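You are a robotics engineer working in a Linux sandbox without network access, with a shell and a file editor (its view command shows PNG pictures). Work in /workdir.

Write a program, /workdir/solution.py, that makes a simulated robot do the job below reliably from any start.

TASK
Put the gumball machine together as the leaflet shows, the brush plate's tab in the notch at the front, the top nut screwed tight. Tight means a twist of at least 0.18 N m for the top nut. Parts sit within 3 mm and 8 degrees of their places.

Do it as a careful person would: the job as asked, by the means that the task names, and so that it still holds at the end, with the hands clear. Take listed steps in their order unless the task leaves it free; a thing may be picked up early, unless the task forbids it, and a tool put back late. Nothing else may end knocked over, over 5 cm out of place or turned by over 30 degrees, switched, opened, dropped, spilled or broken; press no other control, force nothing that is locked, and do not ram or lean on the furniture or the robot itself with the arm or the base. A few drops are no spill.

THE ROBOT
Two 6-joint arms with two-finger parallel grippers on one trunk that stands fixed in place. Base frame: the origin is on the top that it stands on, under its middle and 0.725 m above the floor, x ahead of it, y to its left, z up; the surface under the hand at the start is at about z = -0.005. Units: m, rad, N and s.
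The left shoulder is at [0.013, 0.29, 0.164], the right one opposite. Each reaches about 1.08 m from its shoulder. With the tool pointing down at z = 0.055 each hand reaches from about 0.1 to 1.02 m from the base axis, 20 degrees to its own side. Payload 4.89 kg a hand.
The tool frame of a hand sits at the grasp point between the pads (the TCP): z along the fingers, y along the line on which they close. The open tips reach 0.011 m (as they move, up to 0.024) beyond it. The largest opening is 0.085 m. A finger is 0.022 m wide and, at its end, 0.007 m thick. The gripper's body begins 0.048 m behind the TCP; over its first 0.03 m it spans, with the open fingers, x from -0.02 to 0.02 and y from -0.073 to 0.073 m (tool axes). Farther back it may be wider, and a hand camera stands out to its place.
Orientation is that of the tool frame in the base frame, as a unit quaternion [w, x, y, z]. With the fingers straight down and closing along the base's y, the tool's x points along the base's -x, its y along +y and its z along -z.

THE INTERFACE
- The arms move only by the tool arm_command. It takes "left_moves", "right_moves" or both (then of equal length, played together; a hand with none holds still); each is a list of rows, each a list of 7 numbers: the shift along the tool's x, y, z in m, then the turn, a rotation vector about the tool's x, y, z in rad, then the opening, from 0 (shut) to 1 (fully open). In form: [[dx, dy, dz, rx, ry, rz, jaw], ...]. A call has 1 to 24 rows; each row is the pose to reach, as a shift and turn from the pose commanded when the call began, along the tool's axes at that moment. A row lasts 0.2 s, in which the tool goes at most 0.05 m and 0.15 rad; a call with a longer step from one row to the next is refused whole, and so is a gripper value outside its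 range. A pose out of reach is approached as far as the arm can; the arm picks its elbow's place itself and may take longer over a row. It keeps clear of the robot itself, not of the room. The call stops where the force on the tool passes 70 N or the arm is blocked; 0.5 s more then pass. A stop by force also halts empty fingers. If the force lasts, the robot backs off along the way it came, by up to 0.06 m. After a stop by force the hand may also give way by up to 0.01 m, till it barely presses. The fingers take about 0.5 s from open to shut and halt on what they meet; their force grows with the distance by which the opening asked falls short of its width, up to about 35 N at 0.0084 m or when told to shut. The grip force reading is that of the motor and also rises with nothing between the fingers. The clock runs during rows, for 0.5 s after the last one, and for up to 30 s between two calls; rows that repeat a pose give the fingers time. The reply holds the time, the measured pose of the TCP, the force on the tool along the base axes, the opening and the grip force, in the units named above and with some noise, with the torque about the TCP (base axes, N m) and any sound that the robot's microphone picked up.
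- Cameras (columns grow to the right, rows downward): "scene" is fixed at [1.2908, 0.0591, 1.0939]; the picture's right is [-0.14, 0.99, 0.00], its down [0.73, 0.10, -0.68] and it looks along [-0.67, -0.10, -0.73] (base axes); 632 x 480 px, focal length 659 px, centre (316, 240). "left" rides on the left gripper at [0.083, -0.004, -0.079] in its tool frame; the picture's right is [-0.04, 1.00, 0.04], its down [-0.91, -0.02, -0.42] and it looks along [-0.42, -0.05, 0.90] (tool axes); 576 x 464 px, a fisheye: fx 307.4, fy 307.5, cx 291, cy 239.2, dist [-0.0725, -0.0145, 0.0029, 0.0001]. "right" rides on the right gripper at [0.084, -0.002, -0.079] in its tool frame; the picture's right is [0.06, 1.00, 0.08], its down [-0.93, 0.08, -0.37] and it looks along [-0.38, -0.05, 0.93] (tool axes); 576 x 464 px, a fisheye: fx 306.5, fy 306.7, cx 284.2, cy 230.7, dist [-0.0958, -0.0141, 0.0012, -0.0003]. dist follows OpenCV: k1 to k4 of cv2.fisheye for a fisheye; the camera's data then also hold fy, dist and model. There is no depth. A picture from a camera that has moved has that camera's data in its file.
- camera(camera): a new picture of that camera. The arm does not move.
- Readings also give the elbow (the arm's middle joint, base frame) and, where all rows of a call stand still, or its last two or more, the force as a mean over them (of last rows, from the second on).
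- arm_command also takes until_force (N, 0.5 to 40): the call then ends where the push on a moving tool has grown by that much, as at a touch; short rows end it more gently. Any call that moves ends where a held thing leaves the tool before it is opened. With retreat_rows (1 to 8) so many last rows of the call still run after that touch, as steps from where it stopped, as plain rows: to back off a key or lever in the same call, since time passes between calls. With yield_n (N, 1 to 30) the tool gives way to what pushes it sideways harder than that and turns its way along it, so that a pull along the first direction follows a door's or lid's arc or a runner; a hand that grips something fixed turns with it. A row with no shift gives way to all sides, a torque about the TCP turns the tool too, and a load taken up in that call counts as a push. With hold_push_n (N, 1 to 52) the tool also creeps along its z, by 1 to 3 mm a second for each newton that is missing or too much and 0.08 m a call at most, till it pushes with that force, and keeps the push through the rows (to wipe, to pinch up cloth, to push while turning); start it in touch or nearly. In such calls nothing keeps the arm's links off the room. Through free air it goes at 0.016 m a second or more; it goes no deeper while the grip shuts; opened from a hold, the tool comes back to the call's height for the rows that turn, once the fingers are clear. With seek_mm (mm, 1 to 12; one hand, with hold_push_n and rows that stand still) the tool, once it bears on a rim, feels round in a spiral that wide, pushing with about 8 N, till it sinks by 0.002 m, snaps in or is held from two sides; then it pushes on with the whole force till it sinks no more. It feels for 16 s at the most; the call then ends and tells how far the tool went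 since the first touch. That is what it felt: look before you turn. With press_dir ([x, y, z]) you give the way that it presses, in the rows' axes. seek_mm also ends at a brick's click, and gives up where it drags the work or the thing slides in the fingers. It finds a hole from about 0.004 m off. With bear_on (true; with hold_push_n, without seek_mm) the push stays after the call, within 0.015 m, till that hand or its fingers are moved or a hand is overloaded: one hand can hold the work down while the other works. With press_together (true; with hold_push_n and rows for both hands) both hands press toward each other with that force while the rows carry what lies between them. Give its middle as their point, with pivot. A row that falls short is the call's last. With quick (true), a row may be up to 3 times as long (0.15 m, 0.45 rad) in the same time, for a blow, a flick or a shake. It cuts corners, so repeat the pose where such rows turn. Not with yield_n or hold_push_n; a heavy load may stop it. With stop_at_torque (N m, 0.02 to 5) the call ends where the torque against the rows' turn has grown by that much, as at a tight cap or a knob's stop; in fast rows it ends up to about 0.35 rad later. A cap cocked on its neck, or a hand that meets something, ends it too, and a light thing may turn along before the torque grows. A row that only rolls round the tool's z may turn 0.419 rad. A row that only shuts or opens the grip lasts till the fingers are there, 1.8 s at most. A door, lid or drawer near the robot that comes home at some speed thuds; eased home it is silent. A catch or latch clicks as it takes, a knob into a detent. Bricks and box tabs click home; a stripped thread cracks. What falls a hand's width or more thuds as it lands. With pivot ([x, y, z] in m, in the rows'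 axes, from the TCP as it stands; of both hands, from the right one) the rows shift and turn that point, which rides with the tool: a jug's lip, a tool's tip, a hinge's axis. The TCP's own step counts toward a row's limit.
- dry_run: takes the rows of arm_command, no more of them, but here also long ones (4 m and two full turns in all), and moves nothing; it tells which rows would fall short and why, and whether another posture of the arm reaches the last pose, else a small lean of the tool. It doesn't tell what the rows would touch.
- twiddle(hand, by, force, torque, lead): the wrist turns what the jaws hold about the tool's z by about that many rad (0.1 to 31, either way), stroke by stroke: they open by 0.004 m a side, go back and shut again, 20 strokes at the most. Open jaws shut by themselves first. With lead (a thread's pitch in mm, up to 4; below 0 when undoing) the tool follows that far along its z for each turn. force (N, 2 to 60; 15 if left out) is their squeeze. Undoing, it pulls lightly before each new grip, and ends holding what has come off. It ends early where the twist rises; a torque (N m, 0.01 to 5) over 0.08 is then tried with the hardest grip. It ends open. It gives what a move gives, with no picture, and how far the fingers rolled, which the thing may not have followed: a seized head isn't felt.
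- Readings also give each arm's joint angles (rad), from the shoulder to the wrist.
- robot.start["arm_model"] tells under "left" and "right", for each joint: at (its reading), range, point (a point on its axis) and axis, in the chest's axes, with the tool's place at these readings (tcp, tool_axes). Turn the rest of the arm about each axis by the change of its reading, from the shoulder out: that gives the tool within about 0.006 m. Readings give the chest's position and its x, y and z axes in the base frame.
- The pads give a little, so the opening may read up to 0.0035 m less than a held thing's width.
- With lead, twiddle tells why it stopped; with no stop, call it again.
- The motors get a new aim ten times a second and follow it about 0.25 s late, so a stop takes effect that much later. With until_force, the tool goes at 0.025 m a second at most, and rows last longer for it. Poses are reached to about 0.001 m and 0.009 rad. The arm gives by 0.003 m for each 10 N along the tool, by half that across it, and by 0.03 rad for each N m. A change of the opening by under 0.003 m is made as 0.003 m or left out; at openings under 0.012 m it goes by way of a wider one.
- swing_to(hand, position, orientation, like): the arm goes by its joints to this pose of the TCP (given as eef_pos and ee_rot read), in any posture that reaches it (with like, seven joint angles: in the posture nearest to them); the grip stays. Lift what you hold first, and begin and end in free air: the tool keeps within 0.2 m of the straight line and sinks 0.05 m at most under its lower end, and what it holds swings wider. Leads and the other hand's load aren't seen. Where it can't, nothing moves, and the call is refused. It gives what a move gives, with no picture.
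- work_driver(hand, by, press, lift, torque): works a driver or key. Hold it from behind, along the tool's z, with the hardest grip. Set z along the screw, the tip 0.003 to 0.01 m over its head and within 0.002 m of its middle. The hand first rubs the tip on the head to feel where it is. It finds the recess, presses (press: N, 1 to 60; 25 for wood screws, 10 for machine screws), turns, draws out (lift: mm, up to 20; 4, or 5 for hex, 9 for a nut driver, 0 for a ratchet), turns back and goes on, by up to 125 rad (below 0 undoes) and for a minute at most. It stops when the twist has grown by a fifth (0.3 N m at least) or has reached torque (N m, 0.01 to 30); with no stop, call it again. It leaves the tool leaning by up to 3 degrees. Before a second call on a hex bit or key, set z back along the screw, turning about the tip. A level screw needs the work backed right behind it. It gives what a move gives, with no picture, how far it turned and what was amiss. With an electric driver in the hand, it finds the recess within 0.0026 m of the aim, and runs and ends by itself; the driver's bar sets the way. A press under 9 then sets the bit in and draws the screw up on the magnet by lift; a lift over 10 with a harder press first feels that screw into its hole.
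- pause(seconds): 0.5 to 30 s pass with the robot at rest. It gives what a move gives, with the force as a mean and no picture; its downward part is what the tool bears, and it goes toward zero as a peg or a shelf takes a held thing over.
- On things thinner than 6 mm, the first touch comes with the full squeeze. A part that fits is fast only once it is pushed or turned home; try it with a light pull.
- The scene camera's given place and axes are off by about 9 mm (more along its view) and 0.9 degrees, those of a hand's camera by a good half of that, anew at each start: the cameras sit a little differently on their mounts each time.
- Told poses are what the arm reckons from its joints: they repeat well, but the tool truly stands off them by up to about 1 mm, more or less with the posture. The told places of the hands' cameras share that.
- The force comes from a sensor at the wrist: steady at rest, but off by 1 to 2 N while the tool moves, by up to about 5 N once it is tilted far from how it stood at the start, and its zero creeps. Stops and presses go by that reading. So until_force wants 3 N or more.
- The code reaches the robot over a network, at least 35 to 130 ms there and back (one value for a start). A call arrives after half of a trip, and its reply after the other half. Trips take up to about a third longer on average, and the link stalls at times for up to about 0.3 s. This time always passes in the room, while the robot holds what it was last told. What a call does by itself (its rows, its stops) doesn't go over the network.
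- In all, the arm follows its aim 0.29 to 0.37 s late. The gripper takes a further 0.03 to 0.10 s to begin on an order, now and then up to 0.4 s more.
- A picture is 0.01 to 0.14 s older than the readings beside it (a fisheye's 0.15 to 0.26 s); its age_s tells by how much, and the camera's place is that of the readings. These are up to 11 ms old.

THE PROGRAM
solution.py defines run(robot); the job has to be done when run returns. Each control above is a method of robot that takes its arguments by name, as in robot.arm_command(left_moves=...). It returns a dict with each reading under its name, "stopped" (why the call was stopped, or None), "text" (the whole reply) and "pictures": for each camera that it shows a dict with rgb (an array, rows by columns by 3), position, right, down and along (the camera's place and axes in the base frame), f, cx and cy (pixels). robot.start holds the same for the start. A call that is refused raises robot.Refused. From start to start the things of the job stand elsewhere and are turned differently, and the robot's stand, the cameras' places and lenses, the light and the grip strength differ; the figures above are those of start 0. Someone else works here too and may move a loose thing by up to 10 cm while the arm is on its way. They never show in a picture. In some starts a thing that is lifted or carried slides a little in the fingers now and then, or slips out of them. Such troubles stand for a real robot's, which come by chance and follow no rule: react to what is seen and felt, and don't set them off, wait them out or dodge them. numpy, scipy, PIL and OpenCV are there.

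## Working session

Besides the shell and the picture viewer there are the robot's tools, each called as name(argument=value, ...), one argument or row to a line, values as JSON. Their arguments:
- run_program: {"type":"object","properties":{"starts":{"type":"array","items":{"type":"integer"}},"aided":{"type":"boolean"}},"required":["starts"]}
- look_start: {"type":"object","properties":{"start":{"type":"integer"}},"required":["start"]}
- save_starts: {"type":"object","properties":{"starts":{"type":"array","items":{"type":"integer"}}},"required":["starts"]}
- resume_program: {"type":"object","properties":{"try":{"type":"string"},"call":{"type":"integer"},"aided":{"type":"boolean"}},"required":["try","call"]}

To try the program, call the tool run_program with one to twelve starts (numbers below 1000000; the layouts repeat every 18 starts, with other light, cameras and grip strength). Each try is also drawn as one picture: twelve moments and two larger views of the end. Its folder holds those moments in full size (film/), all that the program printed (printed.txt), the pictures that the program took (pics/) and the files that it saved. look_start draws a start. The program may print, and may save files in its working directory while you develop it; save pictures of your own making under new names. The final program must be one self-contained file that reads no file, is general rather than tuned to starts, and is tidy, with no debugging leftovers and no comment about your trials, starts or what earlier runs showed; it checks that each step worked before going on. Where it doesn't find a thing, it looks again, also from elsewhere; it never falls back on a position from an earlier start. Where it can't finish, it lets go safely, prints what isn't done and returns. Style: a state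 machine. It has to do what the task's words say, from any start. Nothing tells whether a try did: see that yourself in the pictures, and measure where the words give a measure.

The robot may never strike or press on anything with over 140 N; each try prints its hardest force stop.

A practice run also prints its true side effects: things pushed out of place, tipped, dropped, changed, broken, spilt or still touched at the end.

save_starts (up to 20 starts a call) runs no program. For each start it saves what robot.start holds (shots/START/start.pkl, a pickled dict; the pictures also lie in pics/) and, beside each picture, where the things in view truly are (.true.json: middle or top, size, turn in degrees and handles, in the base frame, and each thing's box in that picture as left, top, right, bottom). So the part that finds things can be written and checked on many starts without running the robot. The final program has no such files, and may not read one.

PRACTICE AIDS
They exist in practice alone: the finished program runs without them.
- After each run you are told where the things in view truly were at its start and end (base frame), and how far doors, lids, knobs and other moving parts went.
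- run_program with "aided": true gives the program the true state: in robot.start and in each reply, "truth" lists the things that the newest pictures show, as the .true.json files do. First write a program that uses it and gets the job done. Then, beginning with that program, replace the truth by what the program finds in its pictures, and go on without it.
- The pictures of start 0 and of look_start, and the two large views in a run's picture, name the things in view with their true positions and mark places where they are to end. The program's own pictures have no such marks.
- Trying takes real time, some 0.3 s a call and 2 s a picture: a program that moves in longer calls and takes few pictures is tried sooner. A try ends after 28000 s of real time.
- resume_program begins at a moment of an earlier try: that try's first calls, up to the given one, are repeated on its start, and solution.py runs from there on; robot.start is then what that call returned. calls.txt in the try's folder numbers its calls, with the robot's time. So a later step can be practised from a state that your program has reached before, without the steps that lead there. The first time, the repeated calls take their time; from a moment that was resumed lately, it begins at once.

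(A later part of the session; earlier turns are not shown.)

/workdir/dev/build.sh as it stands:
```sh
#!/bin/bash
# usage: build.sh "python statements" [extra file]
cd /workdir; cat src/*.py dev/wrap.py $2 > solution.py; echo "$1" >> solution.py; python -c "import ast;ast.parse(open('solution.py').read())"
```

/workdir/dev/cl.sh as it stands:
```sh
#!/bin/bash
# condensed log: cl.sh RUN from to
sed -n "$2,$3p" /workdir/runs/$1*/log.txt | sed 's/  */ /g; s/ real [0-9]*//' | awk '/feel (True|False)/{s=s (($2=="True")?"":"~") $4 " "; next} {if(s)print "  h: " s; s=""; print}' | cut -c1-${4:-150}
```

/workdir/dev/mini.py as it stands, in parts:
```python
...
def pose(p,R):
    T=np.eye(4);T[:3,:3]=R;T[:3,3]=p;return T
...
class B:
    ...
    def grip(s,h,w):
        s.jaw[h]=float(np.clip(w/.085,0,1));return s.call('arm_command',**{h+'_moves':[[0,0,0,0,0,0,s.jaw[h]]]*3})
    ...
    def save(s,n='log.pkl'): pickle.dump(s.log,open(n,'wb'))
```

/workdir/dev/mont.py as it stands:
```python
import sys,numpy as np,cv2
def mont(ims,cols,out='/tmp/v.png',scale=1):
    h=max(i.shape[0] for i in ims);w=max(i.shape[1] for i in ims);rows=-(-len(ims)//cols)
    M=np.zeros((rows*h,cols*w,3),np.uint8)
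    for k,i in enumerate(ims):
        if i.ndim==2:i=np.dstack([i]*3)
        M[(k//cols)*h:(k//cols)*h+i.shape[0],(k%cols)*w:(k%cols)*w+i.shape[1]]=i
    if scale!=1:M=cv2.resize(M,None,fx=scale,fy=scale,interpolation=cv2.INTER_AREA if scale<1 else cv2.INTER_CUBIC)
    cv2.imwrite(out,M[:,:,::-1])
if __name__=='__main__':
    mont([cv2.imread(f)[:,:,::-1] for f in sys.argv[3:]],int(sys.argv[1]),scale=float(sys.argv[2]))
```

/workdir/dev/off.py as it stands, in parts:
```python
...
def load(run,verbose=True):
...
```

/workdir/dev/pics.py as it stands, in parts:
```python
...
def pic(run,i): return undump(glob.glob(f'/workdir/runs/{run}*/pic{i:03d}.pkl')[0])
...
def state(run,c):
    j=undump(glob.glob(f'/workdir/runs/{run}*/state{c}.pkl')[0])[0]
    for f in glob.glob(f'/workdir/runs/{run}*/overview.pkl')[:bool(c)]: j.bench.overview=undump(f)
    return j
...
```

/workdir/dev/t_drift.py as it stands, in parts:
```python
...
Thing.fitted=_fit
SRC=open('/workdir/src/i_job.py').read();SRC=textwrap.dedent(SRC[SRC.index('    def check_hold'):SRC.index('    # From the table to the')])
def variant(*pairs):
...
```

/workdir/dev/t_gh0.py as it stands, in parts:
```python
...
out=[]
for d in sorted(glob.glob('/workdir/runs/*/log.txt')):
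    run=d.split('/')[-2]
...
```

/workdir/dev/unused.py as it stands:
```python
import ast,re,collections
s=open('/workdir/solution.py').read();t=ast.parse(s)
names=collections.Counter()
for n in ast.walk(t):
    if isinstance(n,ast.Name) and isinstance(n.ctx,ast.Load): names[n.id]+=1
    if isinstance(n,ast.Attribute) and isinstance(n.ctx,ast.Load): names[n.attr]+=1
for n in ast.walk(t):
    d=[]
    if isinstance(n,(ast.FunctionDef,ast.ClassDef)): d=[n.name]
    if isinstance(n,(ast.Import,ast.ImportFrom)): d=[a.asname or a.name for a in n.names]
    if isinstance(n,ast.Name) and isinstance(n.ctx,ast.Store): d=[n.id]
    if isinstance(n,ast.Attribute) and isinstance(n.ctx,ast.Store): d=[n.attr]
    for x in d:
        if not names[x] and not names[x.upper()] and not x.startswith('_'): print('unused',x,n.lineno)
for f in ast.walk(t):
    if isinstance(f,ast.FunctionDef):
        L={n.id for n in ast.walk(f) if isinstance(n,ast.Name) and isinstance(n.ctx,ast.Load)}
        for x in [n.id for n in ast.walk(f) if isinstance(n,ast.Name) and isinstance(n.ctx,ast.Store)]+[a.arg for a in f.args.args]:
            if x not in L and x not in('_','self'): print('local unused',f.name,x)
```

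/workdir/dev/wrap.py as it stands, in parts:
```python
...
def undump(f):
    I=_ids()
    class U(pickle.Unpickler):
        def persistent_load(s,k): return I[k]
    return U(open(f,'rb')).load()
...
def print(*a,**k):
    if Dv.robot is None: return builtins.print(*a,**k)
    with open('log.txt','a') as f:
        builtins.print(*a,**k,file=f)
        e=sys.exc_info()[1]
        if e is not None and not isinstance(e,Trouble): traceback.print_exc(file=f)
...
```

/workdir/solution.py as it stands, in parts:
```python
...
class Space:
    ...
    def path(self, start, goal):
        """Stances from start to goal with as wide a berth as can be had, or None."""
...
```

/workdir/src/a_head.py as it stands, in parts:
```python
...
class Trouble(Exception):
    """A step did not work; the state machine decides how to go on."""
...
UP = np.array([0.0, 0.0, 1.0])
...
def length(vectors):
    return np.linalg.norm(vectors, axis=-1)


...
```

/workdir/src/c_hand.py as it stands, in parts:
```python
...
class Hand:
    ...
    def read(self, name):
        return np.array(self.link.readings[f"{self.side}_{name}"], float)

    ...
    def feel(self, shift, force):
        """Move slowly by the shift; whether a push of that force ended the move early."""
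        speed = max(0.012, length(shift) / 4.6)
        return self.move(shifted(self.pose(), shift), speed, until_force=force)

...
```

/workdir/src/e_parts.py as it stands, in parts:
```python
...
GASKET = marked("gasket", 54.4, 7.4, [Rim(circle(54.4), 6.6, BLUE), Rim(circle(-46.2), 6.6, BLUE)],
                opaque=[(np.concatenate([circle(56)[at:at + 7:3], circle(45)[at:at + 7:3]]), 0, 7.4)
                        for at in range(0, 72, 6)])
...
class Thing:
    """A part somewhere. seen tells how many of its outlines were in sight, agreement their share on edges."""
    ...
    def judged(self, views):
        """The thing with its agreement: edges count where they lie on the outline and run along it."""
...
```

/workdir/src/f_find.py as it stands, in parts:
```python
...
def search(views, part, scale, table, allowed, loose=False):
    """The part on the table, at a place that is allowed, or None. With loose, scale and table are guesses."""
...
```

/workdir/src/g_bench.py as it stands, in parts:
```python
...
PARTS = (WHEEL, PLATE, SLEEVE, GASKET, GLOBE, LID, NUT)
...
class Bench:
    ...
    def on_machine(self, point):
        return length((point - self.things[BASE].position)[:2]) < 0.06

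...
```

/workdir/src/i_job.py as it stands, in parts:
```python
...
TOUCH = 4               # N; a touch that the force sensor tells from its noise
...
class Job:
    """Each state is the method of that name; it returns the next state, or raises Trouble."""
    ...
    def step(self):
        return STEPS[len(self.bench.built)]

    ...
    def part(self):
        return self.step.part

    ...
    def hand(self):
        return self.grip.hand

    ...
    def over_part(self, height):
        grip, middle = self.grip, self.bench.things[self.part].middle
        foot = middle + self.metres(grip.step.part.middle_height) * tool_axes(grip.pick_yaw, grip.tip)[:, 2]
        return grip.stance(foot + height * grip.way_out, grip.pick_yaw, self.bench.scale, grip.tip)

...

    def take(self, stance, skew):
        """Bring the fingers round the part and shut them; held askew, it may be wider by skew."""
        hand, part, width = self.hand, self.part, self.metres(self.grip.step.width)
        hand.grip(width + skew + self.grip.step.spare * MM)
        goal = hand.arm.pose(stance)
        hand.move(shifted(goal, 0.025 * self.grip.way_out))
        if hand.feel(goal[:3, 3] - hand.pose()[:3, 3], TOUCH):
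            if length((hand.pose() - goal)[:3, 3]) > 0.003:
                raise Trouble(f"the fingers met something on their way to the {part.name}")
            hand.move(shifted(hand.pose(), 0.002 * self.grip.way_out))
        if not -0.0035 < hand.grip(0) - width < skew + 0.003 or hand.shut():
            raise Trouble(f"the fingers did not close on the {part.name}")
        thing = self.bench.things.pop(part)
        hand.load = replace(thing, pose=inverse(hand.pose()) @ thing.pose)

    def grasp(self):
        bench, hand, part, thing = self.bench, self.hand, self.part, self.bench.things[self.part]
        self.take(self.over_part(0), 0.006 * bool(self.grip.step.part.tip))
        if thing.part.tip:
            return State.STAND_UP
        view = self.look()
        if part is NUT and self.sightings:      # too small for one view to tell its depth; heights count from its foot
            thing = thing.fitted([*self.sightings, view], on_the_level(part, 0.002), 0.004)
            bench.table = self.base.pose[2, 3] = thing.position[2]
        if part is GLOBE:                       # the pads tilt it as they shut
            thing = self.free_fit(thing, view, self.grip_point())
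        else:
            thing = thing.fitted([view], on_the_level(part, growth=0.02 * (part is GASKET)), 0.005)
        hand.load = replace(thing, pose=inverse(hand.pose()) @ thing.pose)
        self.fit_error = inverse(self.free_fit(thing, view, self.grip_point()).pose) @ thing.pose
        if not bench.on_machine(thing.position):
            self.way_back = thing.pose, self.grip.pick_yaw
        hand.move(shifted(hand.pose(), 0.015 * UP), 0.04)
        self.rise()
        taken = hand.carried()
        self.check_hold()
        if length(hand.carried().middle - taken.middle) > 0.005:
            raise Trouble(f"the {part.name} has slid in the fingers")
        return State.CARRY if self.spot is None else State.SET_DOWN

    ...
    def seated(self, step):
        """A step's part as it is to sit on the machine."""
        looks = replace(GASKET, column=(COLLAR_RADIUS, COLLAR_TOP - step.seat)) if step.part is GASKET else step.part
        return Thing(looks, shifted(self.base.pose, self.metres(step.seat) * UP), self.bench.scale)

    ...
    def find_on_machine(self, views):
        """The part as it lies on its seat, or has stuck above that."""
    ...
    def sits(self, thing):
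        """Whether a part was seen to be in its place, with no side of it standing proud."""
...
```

```bash
cd /workdir && grep -l "did not close on the gasket" runs/*/printed.txt runs/*/log.txt 2>/dev/null | tr '\n' ' '; python - <<'E'
import glob,re,collections
C=collections.Counter()
for f in glob.glob('/workdir/runs/*/log.txt'):
    if int(f.split('/')[3][:3])<60: continue
    m=re.search(r'fit gasket.*true-est \[([^\]]*)\]',open(f).read())
    if m: C[float(m[1].split()[-1])+0]+=1
print(sorted(C.items()))
p='/workdir/src/i_job.py'
s=open(p).read()
def rep(a,b):
    global s
    assert s.count(a)==1,a
    s=s.replace(a,b)
rep('''    def take(self, stance, skew):
        """Bring the fingers round the part and shut them; held askew, it may be wider by skew."""
''','''    def take(self, stance, skew, by_touch=False):
        """Bring the fingers round the part and shut them; held askew, it may be wider by skew.

        With by_touch they first feel for the table: sight may err by half the height of a flat part.
        """
''')
rep('''        if hand.feel(goal[:3, 3] - hand.pose()[:3, 3], TOUCH):
            if length((hand.pose() - goal)[:3, 3]) > 0.003:
                raise Trouble(f"the fingers met something on their way to the {part.name}")
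''','''        touched = hand.feel(goal[:3, 3] - hand.pose()[:3, 3], TOUCH)
        if touched and length((hand.pose() - goal)[:3, 3]) > 0.003:
            raise Trouble(f"the fingers met something on their way to the {part.name}")
        if touched or (by_touch and hand.feel(-0.012 * UP, TOUCH)):
''')
rep('''        self.take(self.over_part(0), 0.006 * bool(self.grip.step.part.tip))
''','''        self.take(self.over_part(0), 0.006 * bool(self.grip.step.part.tip),
                  by_touch=part is GASKET and self.setbacks > 0 and not bench.on_machine(thing.position))
''')
open(p,'w').write(s)
E
dev/build.sh "Dv.resume=('111_start812',209);Dv.stop=(4,'SIGHT')"
```

```text
runs/110_start812/printed.txt runs/064_start404/log.txt runs/064_start405/log.txt runs/111_start812/log.txt [(-4.0, 2), (-3.0, 2), (-2.0, 5), (-1.0, 33), (0.0, 26), (1.0, 18), (2.0, 10), (3.0, 2)]
```

resume_program(
  try="111_start812",
  call=209,
  aided=true,
)

```text
start 812: the program ran to its end; ended at 542 s after 64 calls; force stops 0; side effects: none; picture: runs/112_start812/film.png
truly, at the start (base frame, m): candy wheel middle [0.556, -0.26, 0.014], turned 133.0 degrees; brush plate middle [0.311, -0.02, 0.008], turned -138.0 degrees; rod sleeve middle [0.516, -0.037, 0.043], turned -104.0 degrees; gasket middle [0.782, -0.4, 0.003], turned 8.0 degrees; globe middle [0.165, 0.069, 0.062], turned -151.0 degrees; gumball machine lid middle [0.503, -0.401, 0.016], turned 33.0 degrees; top nut middle [0.267, -0.283, 0.012], turned -42.0 degrees; leaflet middle [0.361, -0.572, 0.131], turned 146.0 degrees; gumball machine base middle [0.381, -0.187, 0.124], turned 163.0 degrees
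truly, at the end (base frame, m): candy wheel middle [0.38, -0.193, 0.092], turned 163.0 degrees; brush plate middle [0.384, -0.178, 0.098], turned 162.0 degrees; rod sleeve middle [0.38, -0.194, 0.152], turned -119.0 degrees; gasket middle [0.38, -0.193, 0.081], turned 37.0 degrees; globe middle [0.165, 0.069, 0.062], turned -151.0 degrees; gumball machine lid middle [0.503, -0.401, 0.016], turned 33.0 degrees; top nut middle [0.267, -0.283, 0.012], turned -42.0 degrees; gumball machine base middle [0.382, -0.187, 0.124], turned 163.0 degrees
```

```bash
cd /workdir && cp bak/solution_110.py solution.py; dev/cl.sh 112 1 50 140; grep -E "^--- |right_eef_pos|right_force|right_width|stopped" runs/112*/replies.txt | sed -n 9,34p | cut -c1-150 | tr '\n' ' '
```

```text
[call 209 t 397] 3 GRASP
  h: -3.9 
 fit gasket pic 67 agree 0.94 seen 0.66 shift [ 0. -4.1 0. ] yaw 0.0 true-est [-0. 2. -2.] tall +5
 hold pic 68 agree 0.86 free 0.85 slide [-0.4 0.6 -0.5] turn [ 0. -0. -0.] true-est [-0. 3. -2.] tall +5
[call 219 t 409] 3 CARRY
 route [[0.78, -0.41, 0.04, -1.7], [0.54, -0.28, 0.04, -1.31], [0.54, -0.28, 0.28, -1.31], [0.38, -0.19, 0.28, -1.31]]
[call 221 t 419] 3 AIM
 hold pic 69 agree 0.73 free 0.74 slide [0. 0.2 0. ] turn [ 0. -0. -0.] true-est [-1. 2. -2.] tall +5
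 fit base pic 69 agree 0.00 seen 0.00 shift [0. 0. 0.] yaw 0.0 true-est [-2. 1. -3.] tall +2 yaw 0
 hold pic 70 agree 0.76 free 0.78 slide [-0.2 -0.4 -0.3] turn [ 0. 0. -0.] true-est [-2. 3. -3.] tall +3
[call 224 t 420] 3 LOWER
 hold pic 71 agree 0.83 free 0.83 slide [0. 0.1 0. ] turn [-0. -0. 0.] true-est [-2. 2. -3.] tall +4
  h: 91.9 
[call 229 t 432] 3 RELEASE
[call 232 t 437] 3 PRESS
  h: ~91.0 ~83.0 ~76.9 76.3 76.5 76.3 76.8 76.7 
[call 267 t 536] 3 INSPECT
 fit base pic 74 agree 0.68 seen 2.33 shift [-0.4 1.7 -0.7] yaw 0.1 true-est [-0. -0. -2.] tall +2 yaw 0
 sits True gasket pic 74 agree 0.90 seen 3.0 off [ 2.1 -0.1 0.6] tilt 1.7 yaw 0.0 true-est [-0. 0. -3.] tall -0
[call 273 t 542] 3 NEXT
[call 273 t 542] 4 CHOOSE
 grip right (42, -1) 1 yaws 68 382 room 71 
[call 273 t 542] 4 SIGHT
--- 212 arm_command {'until_force': 4} right_eef_pos: [0.8356, -0.4217, 0.0278] right_force: [1.7, 0.8, -1.7] right_width: 0.0251 --- 213 arm_command {'until_force': 4} right_eef_pos: [0.8356, -0.4219, 0.0211] right_force: [1.1, 1.3, -0.5] right_width: 0.0251 stopped in row 6 (right hand): the force on the tool changed by as much as was asked; the commanded pose now lies on the row's line, as far along as t --- 214 arm_command {} right_eef_pos: [0.8357, -0.4216, 0.0231] right_force: [1.8, 1.1, -1.1] right_width: 0.0257 --- 215 arm_command {} right_eef_pos: [0.8359, -0.4218, 0.0233] right_force: [2.6, -0.2, -0.3] right_width: 0.0083 --- 216 camera {'camera': 'right'} --- 217 arm_command {} right_eef_pos: [0.8357, -0.422, 0.0379] right_force: [1.6, 1.8, -3.0] right_width: 0.0083 --- 218 arm_command {} right_eef_pos: [0.8356, -0.4214, 0.0634] right_force: [1.5, 1.4, -2.7] right_width: 0.0083 
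```

```bash
cd /workdir && cat src/*.py > solution.py; diff solution.py bak/solution_110.py; python dev/unused.py; awk 'length>120' solution.py; grep -n -E "truth|Dv\.|pickle|open\(" solution.py; python -c "import solution"; wc -l solution.py
```

```text
2199,2203c2199,2200
<     def take(self, stance, skew, by_touch=False):
<         """Bring the fingers round the part and shut them; held askew, it may be wider by skew.
< 
<         With by_touch they first feel for the table: sight may err by half the height of a flat part.
<         """
---
>     def take(self, stance, skew):
>         """Bring the fingers round the part and shut them; held askew, it may be wider by skew."""
2208,2211c2205,2207
<         touched = hand.feel(goal[:3, 3] - hand.pose()[:3, 3], TOUCH)
<         if touched and length((hand.pose() - goal)[:3, 3]) > 0.003:
<             raise Trouble(f"the fingers met something on their way to the {part.name}")
<         if touched or (by_touch and hand.feel(-0.012 * UP, TOUCH)):
---
>         if hand.feel(goal[:3, 3] - hand.pose()[:3, 3], TOUCH):
>             if length((hand.pose() - goal)[:3, 3]) > 0.003:
>                 raise Trouble(f"the fingers met something on their way to the {part.name}")
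2220,2221c2216
<         self.take(self.over_part(0), 0.006 * bool(self.grip.step.part.tip),
<                   by_touch=part is GASKET and self.setbacks > 0 and not bench.on_machine(thing.position))
---
>         self.take(self.over_part(0), 0.006 * bool(self.grip.step.part.tip))
local unused edges eye
2581 solution.py
```

run_program(
  starts=[815,816,817,818,819,820,821,822,823,824],
)

```text
start 815: the program ran to its end; ended at 1170 s after 406 calls; force stops 0; side effects: gum globe on the floor; picture: runs/113_start815/film.png
truly, at the start (base frame, m): candy wheel middle [0.668, -0.478, 0.012], turned 141.0 degrees; brush plate middle [0.293, -0.071, 0.007], turned 40.0 degrees; rod sleeve middle [0.536, 0.017, 0.038], turned 91.0 degrees; gasket middle [0.685, -0.123, 0.002], turned -39.0 degrees; globe middle [0.151, 0.11, 0.056], turned 91.0 degrees; gumball machine lid middle [0.537, -0.339, 0.014], turned 11.0 degrees; top nut middle [0.251, -0.171, 0.01], turned 138.0 degrees; leaflet middle [0.376, -0.553, 0.137], turned 146.0 degrees; gumball machine base middle [0.393, -0.158, 0.111], turned 164.0 degrees
truly, at the end (base frame, m): candy wheel middle [0.392, -0.164, 0.082], turned 164.0 degrees; brush plate middle [0.396, -0.149, 0.088], turned 162.0 degrees; rod sleeve middle [0.392, -0.164, 0.136], turned 76.0 degrees; gasket middle [0.393, -0.163, 0.072], turned -38.0 degrees; gumball machine lid middle [0.537, -0.339, 0.014], turned 11.0 degrees; top nut middle [0.251, -0.171, 0.01], turned 138.0 degrees
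CARRY: the globe slipped out of the fingers
SEEK: not found: globe
SEEK: not found: globe
SEEK: not found: globe
SEEK: not found: globe
not fitted: globe, lid, top nut

start 816: the program ran to its end; ended at 1031 s after 390 calls; force stops 0; side effects: none; picture: runs/113_start816/film.png
truly, at the start (base frame, m): candy wheel middle [0.766, -0.24, 0.008], turned 168.0 degrees; brush plate middle [0.643, 0.028, 0.003], turned -16.0 degrees; rod sleeve middle [0.778, -0.092, 0.034], turned 170.0 degrees; gasket middle [0.573, -0.559, -0.002], turned 88.0 degrees; globe middle [0.666, 0.158, 0.052], turned -12.0 degrees; gumball machine lid middle [0.606, -0.377, 0.01], turned 14.0 degrees; top nut middle [0.443, -0.095, 0.006], turned 174.0 degrees; gumball machine base middle [0.623, -0.177, 0.108], turned 103.0 degrees; leaflet middle [0.291, -0.401, 0.123], turned 91.0 degrees; thumb nut middle [0.512, 0.372, 0.008], turned -56.0 degrees; scrap tray middle [0.664, 0.387, 0.006], turned 75.0 degrees; thumb nut middle [0.523, 0.438, 0.008], turned 44.0 degrees
truly, at the end (base frame, m): candy wheel middle [0.618, -0.178, 0.078], turned 103.0 degrees; brush plate middle [0.633, -0.174, 0.085], turned 104.0 degrees; rod sleeve middle [0.617, -0.178, 0.133], turned 169.0 degrees; gasket middle [0.618, -0.178, 0.069], turned 110.0 degrees; globe middle [0.618, -0.178, 0.13], turned -41.0 degrees; gumball machine lid middle [0.618, -0.178, 0.196], turned 68.0 degrees; top nut middle [0.617, -0.178, 0.223], turned -149.0 degrees; leaflet middle [0.291, -0.401, 0.123], turned 91.0 degrees; thumb nut middle [0.512, 0.372, 0.008], turned -56.0 degrees
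the globe is not where it was
the gumball machine is put together

start 817: the program ran to its end; ended at 905 s after 366 calls; force stops 0; side effects: none; picture: runs/113_start817/film.png
truly, at the start (base frame, m): candy wheel middle [0.471, 0.114, 0.008], turned -160.0 degrees; brush plate middle [0.107, 0.06, 0.003], turned -89.0 degrees; rod sleeve middle [0.38, -0.009, 0.034], turned -150.0 degrees; gasket middle [-0.02, -0.168, -0.002], turned -37.0 degrees; globe middle [0.569, 0.221, 0.051], turned -57.0 degrees; gumball machine lid middle [0.207, 0.298, 0.01], turned 108.0 degrees; top nut middle [0.388, 0.221, 0.006], turned -72.0 degrees; scrap tray middle [0.639, 0.536, 0.007], turned 38.0 degrees; thumb nut middle [0.528, 0.587, 0.008], turned -75.0 degrees; thumb nut middle [0.573, 0.626, 0.008], turned -80.0 degrees; thumb nut middle [0.631, 0.674, 0.008], turned -95.0 degrees
truly, at the end (base frame, m): candy wheel middle [0.268, 0.092, 0.078], turned -138.0 degrees; brush plate middle [0.283, 0.094, 0.084], turned 102.0 degrees; rod sleeve middle [0.269, 0.092, 0.132], turned -131.0 degrees; gasket middle [0.269, 0.093, 0.068], turned -51.0 degrees; globe middle [0.269, 0.092, 0.128], turned -52.0 degrees; gumball machine lid middle [0.269, 0.093, 0.194], turned 93.0 degrees; top nut middle [0.269, 0.092, 0.221], turned 172.0 degrees
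the top nut is not where it was
the gumball machine is put together

start 818: the program ran to its end; ended at 1549 s after 783 calls; force stops 0; side effects: none; picture: runs/113_start818/film.png
truly, at the start (base frame, m): candy wheel middle [0.16, 0.651, 0.004], turned -121.0 degrees; brush plate middle [0.198, 0.315, -0.001], turned -176.0 degrees; rod sleeve middle [0.257, 0.852, 0.031], turned -130.0 degrees; gasket middle [0.159, 0.846, -0.006], turned -106.0 degrees; globe middle [0.158, 0.148, 0.049], turned -172.0 degrees; gumball machine lid middle [0.341, 0.686, 0.006], turned 154.0 degrees; top nut middle [0.342, 0.241, 0.002], turned 67.0 degrees; thumb nut middle [0.404, -0.049, 0.004], turned 157.0 degrees; thumb nut middle [0.415, -0.099, 0.004], turned -180.0 degrees; thumb nut middle [0.406, -0.164, 0.004], turned 179.0 degrees; leaflet middle [0.593, -0.246, 0.122], turned -91.0 degrees; scrap tray middle [0.241, -0.058, 0.004], turned -83.0 degrees; clamp plate middle [0.404, -0.273, -0.002], turned -91.0 degrees
truly, at the end (base frame, m): candy wheel middle [0.264, 0.474, 0.077], turned 127.0 degrees; brush plate middle [0.25, 0.481, 0.083], turned -114.0 degrees; rod sleeve middle [0.265, 0.474, 0.133], turned -155.0 degrees; gasket middle [0.265, 0.474, 0.067], turned -55.0 degrees; globe middle [0.266, 0.474, 0.129], turned -92.0 degrees; gumball machine lid middle [0.265, 0.474, 0.198], turned 142.0 degrees; top nut middle [0.264, 0.474, 0.226], turned -153.0 degrees; leaflet middle [0.593, -0.246, 0.122], turned -91.0 degrees; cracked rubber ring middle [0.412, -0.444, -0.002], turned 179.0 degrees; gumball machine base middle [0.259, 0.477, 0.107], turned -114.0 degrees
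CARRY: the candy wheel slipped out of the fingers
GRASP: the gasket slipped out of the fingers
the globe is not where it was
LOWER: the lid does not go down to its seat
LOWER: the lid does not go down to its seat
the gumball machine is put together

start 819: the program ran to its end; ended at 858 s after 351 calls; force stops 0; side effects: none; picture: runs/113_start819/film.png
truly, at the start (base frame, m): candy wheel middle [0.321, -0.019, 0.006], turned -38.0 degrees; brush plate middle [0.539, -0.08, 0.0], turned 128.0 degrees; rod sleeve middle [0.531, -0.503, 0.035], turned 107.0 degrees; gasket middle [0.701, -0.483, -0.005], turned 106.0 degrees; globe middle [0.203, 0.046, 0.054], turned 154.0 degrees; gumball machine lid middle [0.552, -0.335, 0.008], turned -60.0 degrees; top nut middle [0.26, -0.27, 0.004], turned 37.0 degrees; leaflet middle [0.394, -0.552, 0.118], turned 133.0 degrees; gumball machine base middle [0.408, -0.214, 0.115], turned 140.0 degrees
truly, at the end (base frame, m): candy wheel middle [0.404, -0.22, 0.083], turned -99.0 degrees; brush plate middle [0.415, -0.208, 0.089], turned 142.0 degrees; rod sleeve middle [0.404, -0.22, 0.142], turned 143.0 degrees; gasket middle [0.405, -0.22, 0.072], turned 137.0 degrees; globe middle [0.403, -0.22, 0.139], turned 109.0 degrees; gumball machine lid middle [0.404, -0.22, 0.211], turned -45.0 degrees; top nut middle [0.404, -0.22, 0.241], turned -65.0 degrees; scrap tray middle [0.071, 0.189, 0.004], turned 122.0 degrees
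the gumball machine is put together

start 820: the program ran to its end; ended at 963 s after 398 calls; force stops 0; side effects: none; picture: runs/113_start820/film.png
truly, at the start (base frame, m): candy wheel middle [0.824, -0.325, 0.015], turned -128.0 degrees; brush plate middle [0.696, 0.003, 0.009], turned -176.0 degrees; rod sleeve middle [0.416, -0.477, 0.045], turned -154.0 degrees; gasket middle [0.637, -0.533, 0.004], turned -130.0 degrees; globe middle [0.738, 0.166, 0.065], turned 2.0 degrees; gumball machine lid middle [0.581, -0.351, 0.017], turned -46.0 degrees; top nut middle [0.466, 0.051, 0.013], turned -118.0 degrees; leaflet middle [0.274, -0.419, 0.135], turned 86.0 degrees; gumball machine base middle [0.623, -0.164, 0.129], turned 32.0 degrees
truly, at the end (base frame, m): candy wheel middle [0.62, -0.159, 0.096], turned 152.0 degrees; brush plate middle [0.63, -0.173, 0.103], turned 33.0 degrees; rod sleeve middle [0.619, -0.159, 0.158], turned -116.0 degrees; gasket middle [0.619, -0.158, 0.084], turned -121.0 degrees; globe middle [0.62, -0.159, 0.154], turned -19.0 degrees; gumball machine lid middle [0.62, -0.159, 0.23], turned -24.0 degrees; top nut middle [0.62, -0.158, 0.261], turned 101.0 degrees; leaflet middle [0.274, -0.419, 0.135], turned 86.0 degrees; gumball machine base middle [0.624, -0.164, 0.129], turned 32.0 degrees
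the gumball machine is put together

start 821: the program ran to its end; ended at 1028 s after 503 calls; force stops 0; side effects: none; picture: runs/113_start821/film.png
truly, at the start (base frame, m): candy wheel middle [0.785, -0.389, 0.013], turned 82.0 degrees; brush plate middle [0.716, -0.132, 0.007], turned 140.0 degrees; rod sleeve middle [0.678, -0.449, 0.041], turned -48.0 degrees; gasket middle [0.583, -0.579, 0.002], turned -88.0 degrees; globe middle [0.623, 0.093, 0.06], turned 6.0 degrees; gumball machine lid middle [0.539, -0.447, 0.015], turned 3.0 degrees; top nut middle [0.619, -0.14, 0.011], turned 78.0 degrees; gumball machine base middle [0.598, -0.25, 0.121], turned 89.0 degrees; thumb nut middle [0.502, 0.285, 0.012], turned 11.0 degrees; leaflet middle [0.288, -0.438, 0.133], turned 94.0 degrees; scrap tray middle [0.679, 0.296, 0.011], turned 81.0 degrees
truly, at the end (base frame, m): candy wheel middle [0.592, -0.25, 0.089], turned -29.0 degrees; brush plate middle [0.609, -0.25, 0.096], turned 88.0 degrees; rod sleeve middle [0.591, -0.25, 0.149], turned -70.0 degrees; gasket middle [0.592, -0.249, 0.079], turned -53.0 degrees; globe middle [0.591, -0.249, 0.145], turned -30.0 degrees; gumball machine lid middle [0.591, -0.25, 0.217], turned 31.0 degrees; top nut middle [0.62, -0.139, 0.011], turned 78.0 degrees; leaflet middle [0.288, -0.438, 0.133], turned 94.0 degrees; gumball machine base middle [0.598, -0.25, 0.121], turned 89.0 degrees
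the brush plate is not where it was
CARRY: the gasket slipped out of the fingers
TOPPLE: the gasket slipped out of the fingers
GRASP: the top nut has slid in the fingers
the gumball machine is put together

start 822: the program ran to its end; ended at 884 s after 378 calls; force stops 0; side effects: none; picture: runs/113_start822/film.png
truly, at the start (base frame, m): candy wheel middle [0.253, 0.481, 0.013], turned 106.0 degrees; brush plate middle [0.22, 0.115, 0.008], turned -93.0 degrees; rod sleeve middle [0.36, 0.407, 0.04], turned 86.0 degrees; gasket middle [0.245, 0.655, 0.003], turned -143.0 degrees; globe middle [0.198, -0.024, 0.057], turned 178.0 degrees; gumball machine lid middle [0.42, 0.256, 0.015], turned 175.0 degrees; top nut middle [0.319, 0.195, 0.011], turned -151.0 degrees; leaflet middle [0.562, 0.599, 0.141], turned -85.0 degrees; gumball machine base middle [0.274, 0.303, 0.114], turned -79.0 degrees
truly, at the end (base frame, m): candy wheel middle [0.28, 0.303, 0.085], turned 41.0 degrees; brush plate middle [0.264, 0.301, 0.091], turned -79.0 degrees; rod sleeve middle [0.28, 0.304, 0.14], turned 65.0 degrees; gasket middle [0.28, 0.305, 0.075], turned 142.0 degrees; globe middle [0.28, 0.303, 0.137], turned -114.0 degrees; gumball machine lid middle [0.28, 0.304, 0.204], turned -170.0 degrees; top nut middle [0.28, 0.304, 0.231], turned 126.0 degrees
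the gumball machine is put together

start 823: the simulator could not run this start; take another

start 824: the program ran to its end; ended at 861 s after 355 calls; force stops 0; side effects: none; picture: runs/113_start824/film.png
truly, at the start (base frame, m): candy wheel middle [0.132, -0.277, 0.008], turned 150.0 degrees; brush plate middle [0.231, -0.104, 0.002], turned 4.0 degrees; rod sleeve middle [0.258, -0.392, 0.037], turned 134.0 degrees; gasket middle [0.413, -0.405, -0.003], turned 110.0 degrees; globe middle [0.175, 0.106, 0.056], turned 54.0 degrees; gumball machine lid middle [0.565, -0.251, 0.01], turned -44.0 degrees; top nut middle [0.149, -0.125, 0.006], turned 37.0 degrees; leaflet middle [0.272, -0.649, 0.132], turned 132.0 degrees; gumball machine base middle [0.321, -0.209, 0.118], turned 130.0 degrees
truly, at the end (base frame, m): candy wheel middle [0.316, -0.214, 0.085], turned 9.0 degrees; brush plate middle [0.329, -0.203, 0.092], turned 130.0 degrees; rod sleeve middle [0.316, -0.214, 0.145], turned -179.0 degrees; gasket middle [0.316, -0.213, 0.074], turned 141.0 degrees; globe middle [0.315, -0.213, 0.142], turned 1.0 degrees; gumball machine lid middle [0.316, -0.213, 0.215], turned -32.0 degrees; top nut middle [0.316, -0.213, 0.245], turned -161.0 degrees
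the gumball machine is put together
```

```bash
cd /workdir; cp solution.py bak/solution_113.py; cp -r src bak/src_113; sed -n '450,503p' runs/113_start821/calls.txt | awk '{printf "%s:%d%s ", $1,$2,substr($4,1,1)}'; echo; ls runs/113_start821/pics | grep png | tail -14 | tr '\n' ' '; echo; sed -n '215,275p' runs/113_start815/calls.txt | awk '{printf "%s:%.1f%s ", $1,$2,substr($4,1,1)}'; echo; grep -h "sits True" runs/0[6-9]*/log.txt runs/1*/log.txt | python -c "
import sys,re,collections,numpy as np
D=collections.defaultdict(list)
for l in sys.stdin:
    m=re.search(r'sits True (.*) pic \d+ agree ([0-9.]+) .* off \[([^\]]*)\]',l);D[m[1]].append((float(m[3].split()[2]),float(m[2])))
for k,v in D.items(): v=np.array(v);print(k,len(v),np.sort(v[:,0])[:4],np.sort(v[:,1])[:4])"; rm -f /tmp/v.png; python - <<'E'
import sys,glob,cv2;sys.path.insert(0,'/workdir/dev')
from mont import *
F=sorted(glob.glob('/workdir/runs/113_start821/pics/*.png'))[-8:]
mont([cv2.imread(f)[...,::-1] for f in F],4,scale=.6)
E
```

```text
450:938a 451:942a 452:943c 453:944a 454:944c 455:946a 456:946c 457:947a 458:951a 459:952a 460:953a 461:954a 462:956a 463:957a 464:958a 465:959a 466:961a 467:962a 468:963a 469:965a 470:966a 471:966c 472:968a 473:968c 474:971a 475:971c 476:979a 477:984a 478:984c 479:986a 480:986c 481:987a 482:988a 483:991a 484:992a 485:992c 486:993a 487:994a 488:994c 489:996a 490:999a 491:999c 492:1000a 493:1004a 494:1005a 495:1006a 496:1008a 497:1013a 498:1013c 499:1017a 500:1020a 501:1020c 502:1025a 503:1028a 
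498_right.png 501_right.png 503_right.png 505_right.png 520_right.png 522_right.png 524_right.png 528_left.png 530_left.png 535_left.png 538_left.png 541_left.png 548_left.png 551_right.png 
215:445.6a 216:449.7a 217:450.8a 218:454.2a 219:457.3a 220:461.4a 221:462.5a 222:465.9a 223:469.0a 224:473.2a 225:474.3a 226:477.6a 227:480.8a 228:485.1a 229:486.3a 230:488.8a 231:490.5a 232:490.6c 233:492.6a 234:492.7c 235:495.2a 236:495.3c 237:499.4a 238:499.4c 239:501.5a 240:501.5c 241:504.1a 242:504.1c 243:507.5a 244:511.7a 245:511.8c 246:514.0a 247:514.1c 248:515.7a 249:516.6a 250:519.6a 251:520.9a 252:521.0c 253:522.2a 254:523.5a 255:523.5c 256:528.7a 257:529.6a 258:531.0a 259:532.2a 260:534.2a 261:537.2a 262:537.3c 263:540.6a 264:540.7c 265:548.9a 266:549.1c 267:555.8a 268:559.1a 269:559.2c 270:568.4a 271:568.5c 272:576.4a 273:576.4c 274:585.2a 275:585.3c 
candy wheel 98 [-2.9 -2.5 -2.4 -2.1] [0.79 0.82 0.82 0.82]
brush plate 97 [-4.4 -3.3 -2.9 -2.9] [0.55 0.55 0.6  0.6 ]
rod sleeve 97 [-2.6 -1.8 -1.8 -1.6] [0.58 0.61 0.61 0.61]
gasket 96 [-2.3 -1.9 -1.8 -1.7] [0.87 0.87 0.88 0.89]
globe 91 [-3.4 -3.1 -2.7 -1.6] [0.42 0.43 0.44 0.45]
lid 91 [-2.2 -1.8 -1.7 -1.6] [0.71 0.71 0.72 0.72]
top nut 88 [-2.8 -2.  -1.7 -1.5] [0.5  0.58 0.59 0.61]
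```

View /tmp/v.png

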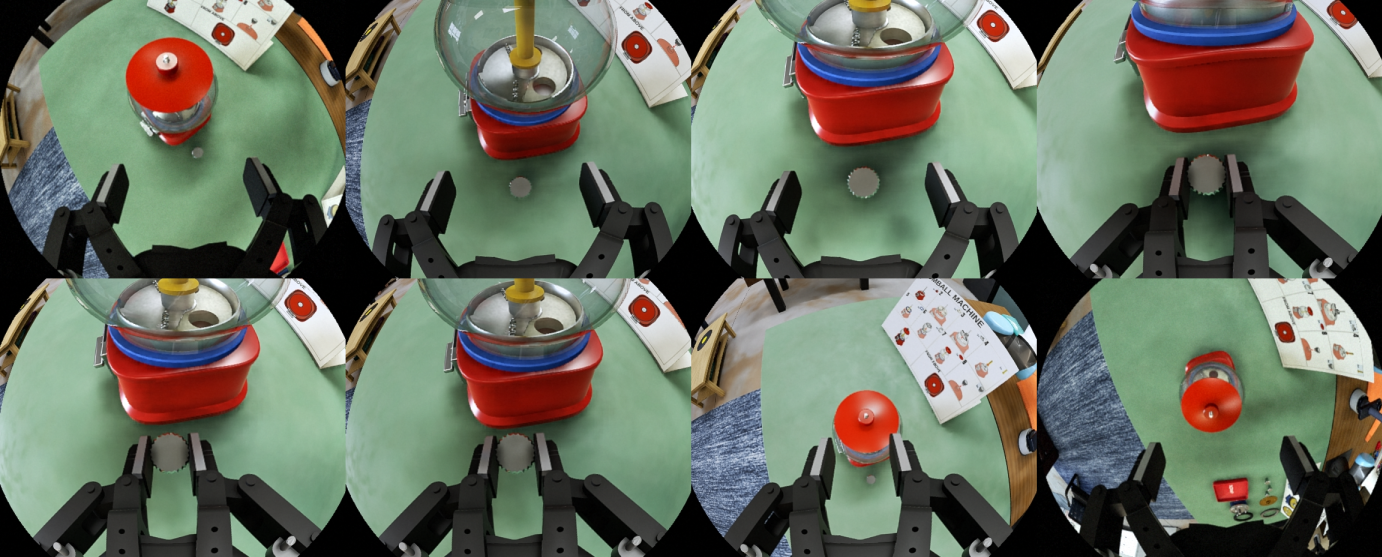

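```bash
cd /workdir; cat > dev/t_fp.py <<'E'
import sys;A=sys.argv[1:];sys.argv=['x']
exec(open('/workdir/dev/pics.py').read())
Thing.fitted=_fit;Job.sits=_sits
R=[os.path.basename(os.path.dirname(f)) for f in sorted(glob.glob('/workdir/runs/*/pic060.pkl'))][::-1][:26][int(A[0])::2]
j=state('103_start791',472);b=j.bench;out=[]
for run in R:
    G={}
    for i in range(len(glob.glob(f'/workdir/runs/{run}/pic[0-9]*.pkl'))):
        try: p=undump(f'/workdir/runs/{run}/pic{i:03d}.pkl')
        except Exception as e: break
        if p['state']=='INSPECT': G[len(p['built'])]=G.get(len(p['built']),[])[-2:]+[p]
    for n,P in G.items():
        p=P[-1];b.things,b.scale,b.table=p['things'],p['scale'],p['table']
        for k,present in ((n,1),(n+1,0)):
            if k>6 or (present and k<6): continue
            b.built=list(PARTS[:k])
            for V in itertools.combinations([q['view'] for q in P],2):
                t=j.find_on_machine(list(V));o=(t.middle-j.seated(j.step).middle)*1e3
                out.append((k,present,t.agreement,min(t.judged([v]).agreement for v in V),length(o[:2]),o[2],j.sits(t)))
np.save('/tmp/fp%s.npy'%A[0],np.array(out,float))
E
(timeout 560 python dev/t_fp.py 0 & timeout 560 python dev/t_fp.py 1; wait) 2>&1 | tail -5; python - <<'E'
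import numpy as np
np.set_printoptions(precision=2,suppress=True,linewidth=150)
D=np.concatenate([np.load(f'/tmp/fp{i}.npy') for i in (0,1)])
for k in range(1,7):
    d=D[(D[:,0]==k)&(D[:,1]==0)];print(k,len(d),'absent: top agreements',np.sort(d[:,2])[::-1][:8])
d=D[(D[:,0]==6)&(D[:,1]==0)];print(d[np.argsort(-d[:,2])][:10,2:])
d=D[(D[:,0]==6)&(D[:,1]==1)];print(len(d),'present',np.sort(d[:,2])[:10],np.sort(d[:,3])[:10])
E
```

```text
1 42 absent: top agreements [0.47 0.46 0.45 0.45 0.44 0.44 0.44 0.44]
2 42 absent: top agreements [0.16 0.16 0.16 0.15 0.15 0.15 0.14 0.14]
3 36 absent: top agreements [0.33 0.28 0.28 0.27 0.27 0.27 0.26 0.26]
4 34 absent: top agreements [0.29 0.28 0.27 0.26 0.25 0.24 0.24 0.23]
5 33 absent: top agreements [0.37 0.36 0.36 0.35 0.35 0.32 0.31 0.31]
6 33 absent: top agreements [0.77 0.49 0.45 0.41 0.37 0.36 0.36 0.35]
[[  0.77   0.76   0.23 -15.17   1.  ]
 [  0.49   0.21   1.06  -9.49   1.  ]
 [  0.45   0.28   3.73  -4.07   1.  ]
 [  0.41   0.4    1.01   6.28   0.  ]
 [  0.37   0.23   2.6    0.49   1.  ]
 [  0.36   0.28   1.25   8.73   0.  ]
 [  0.36   0.26   3.16  -3.3    1.  ]
 [  0.35   0.24   1.94   1.17   1.  ]
 [  0.35   0.26   1.25  -0.42   1.  ]
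 [  0.35   0.29   0.53   7.65   0.  ]]
3 present [0.73 0.79 0.91] [0.59 0.67 0.81]
```

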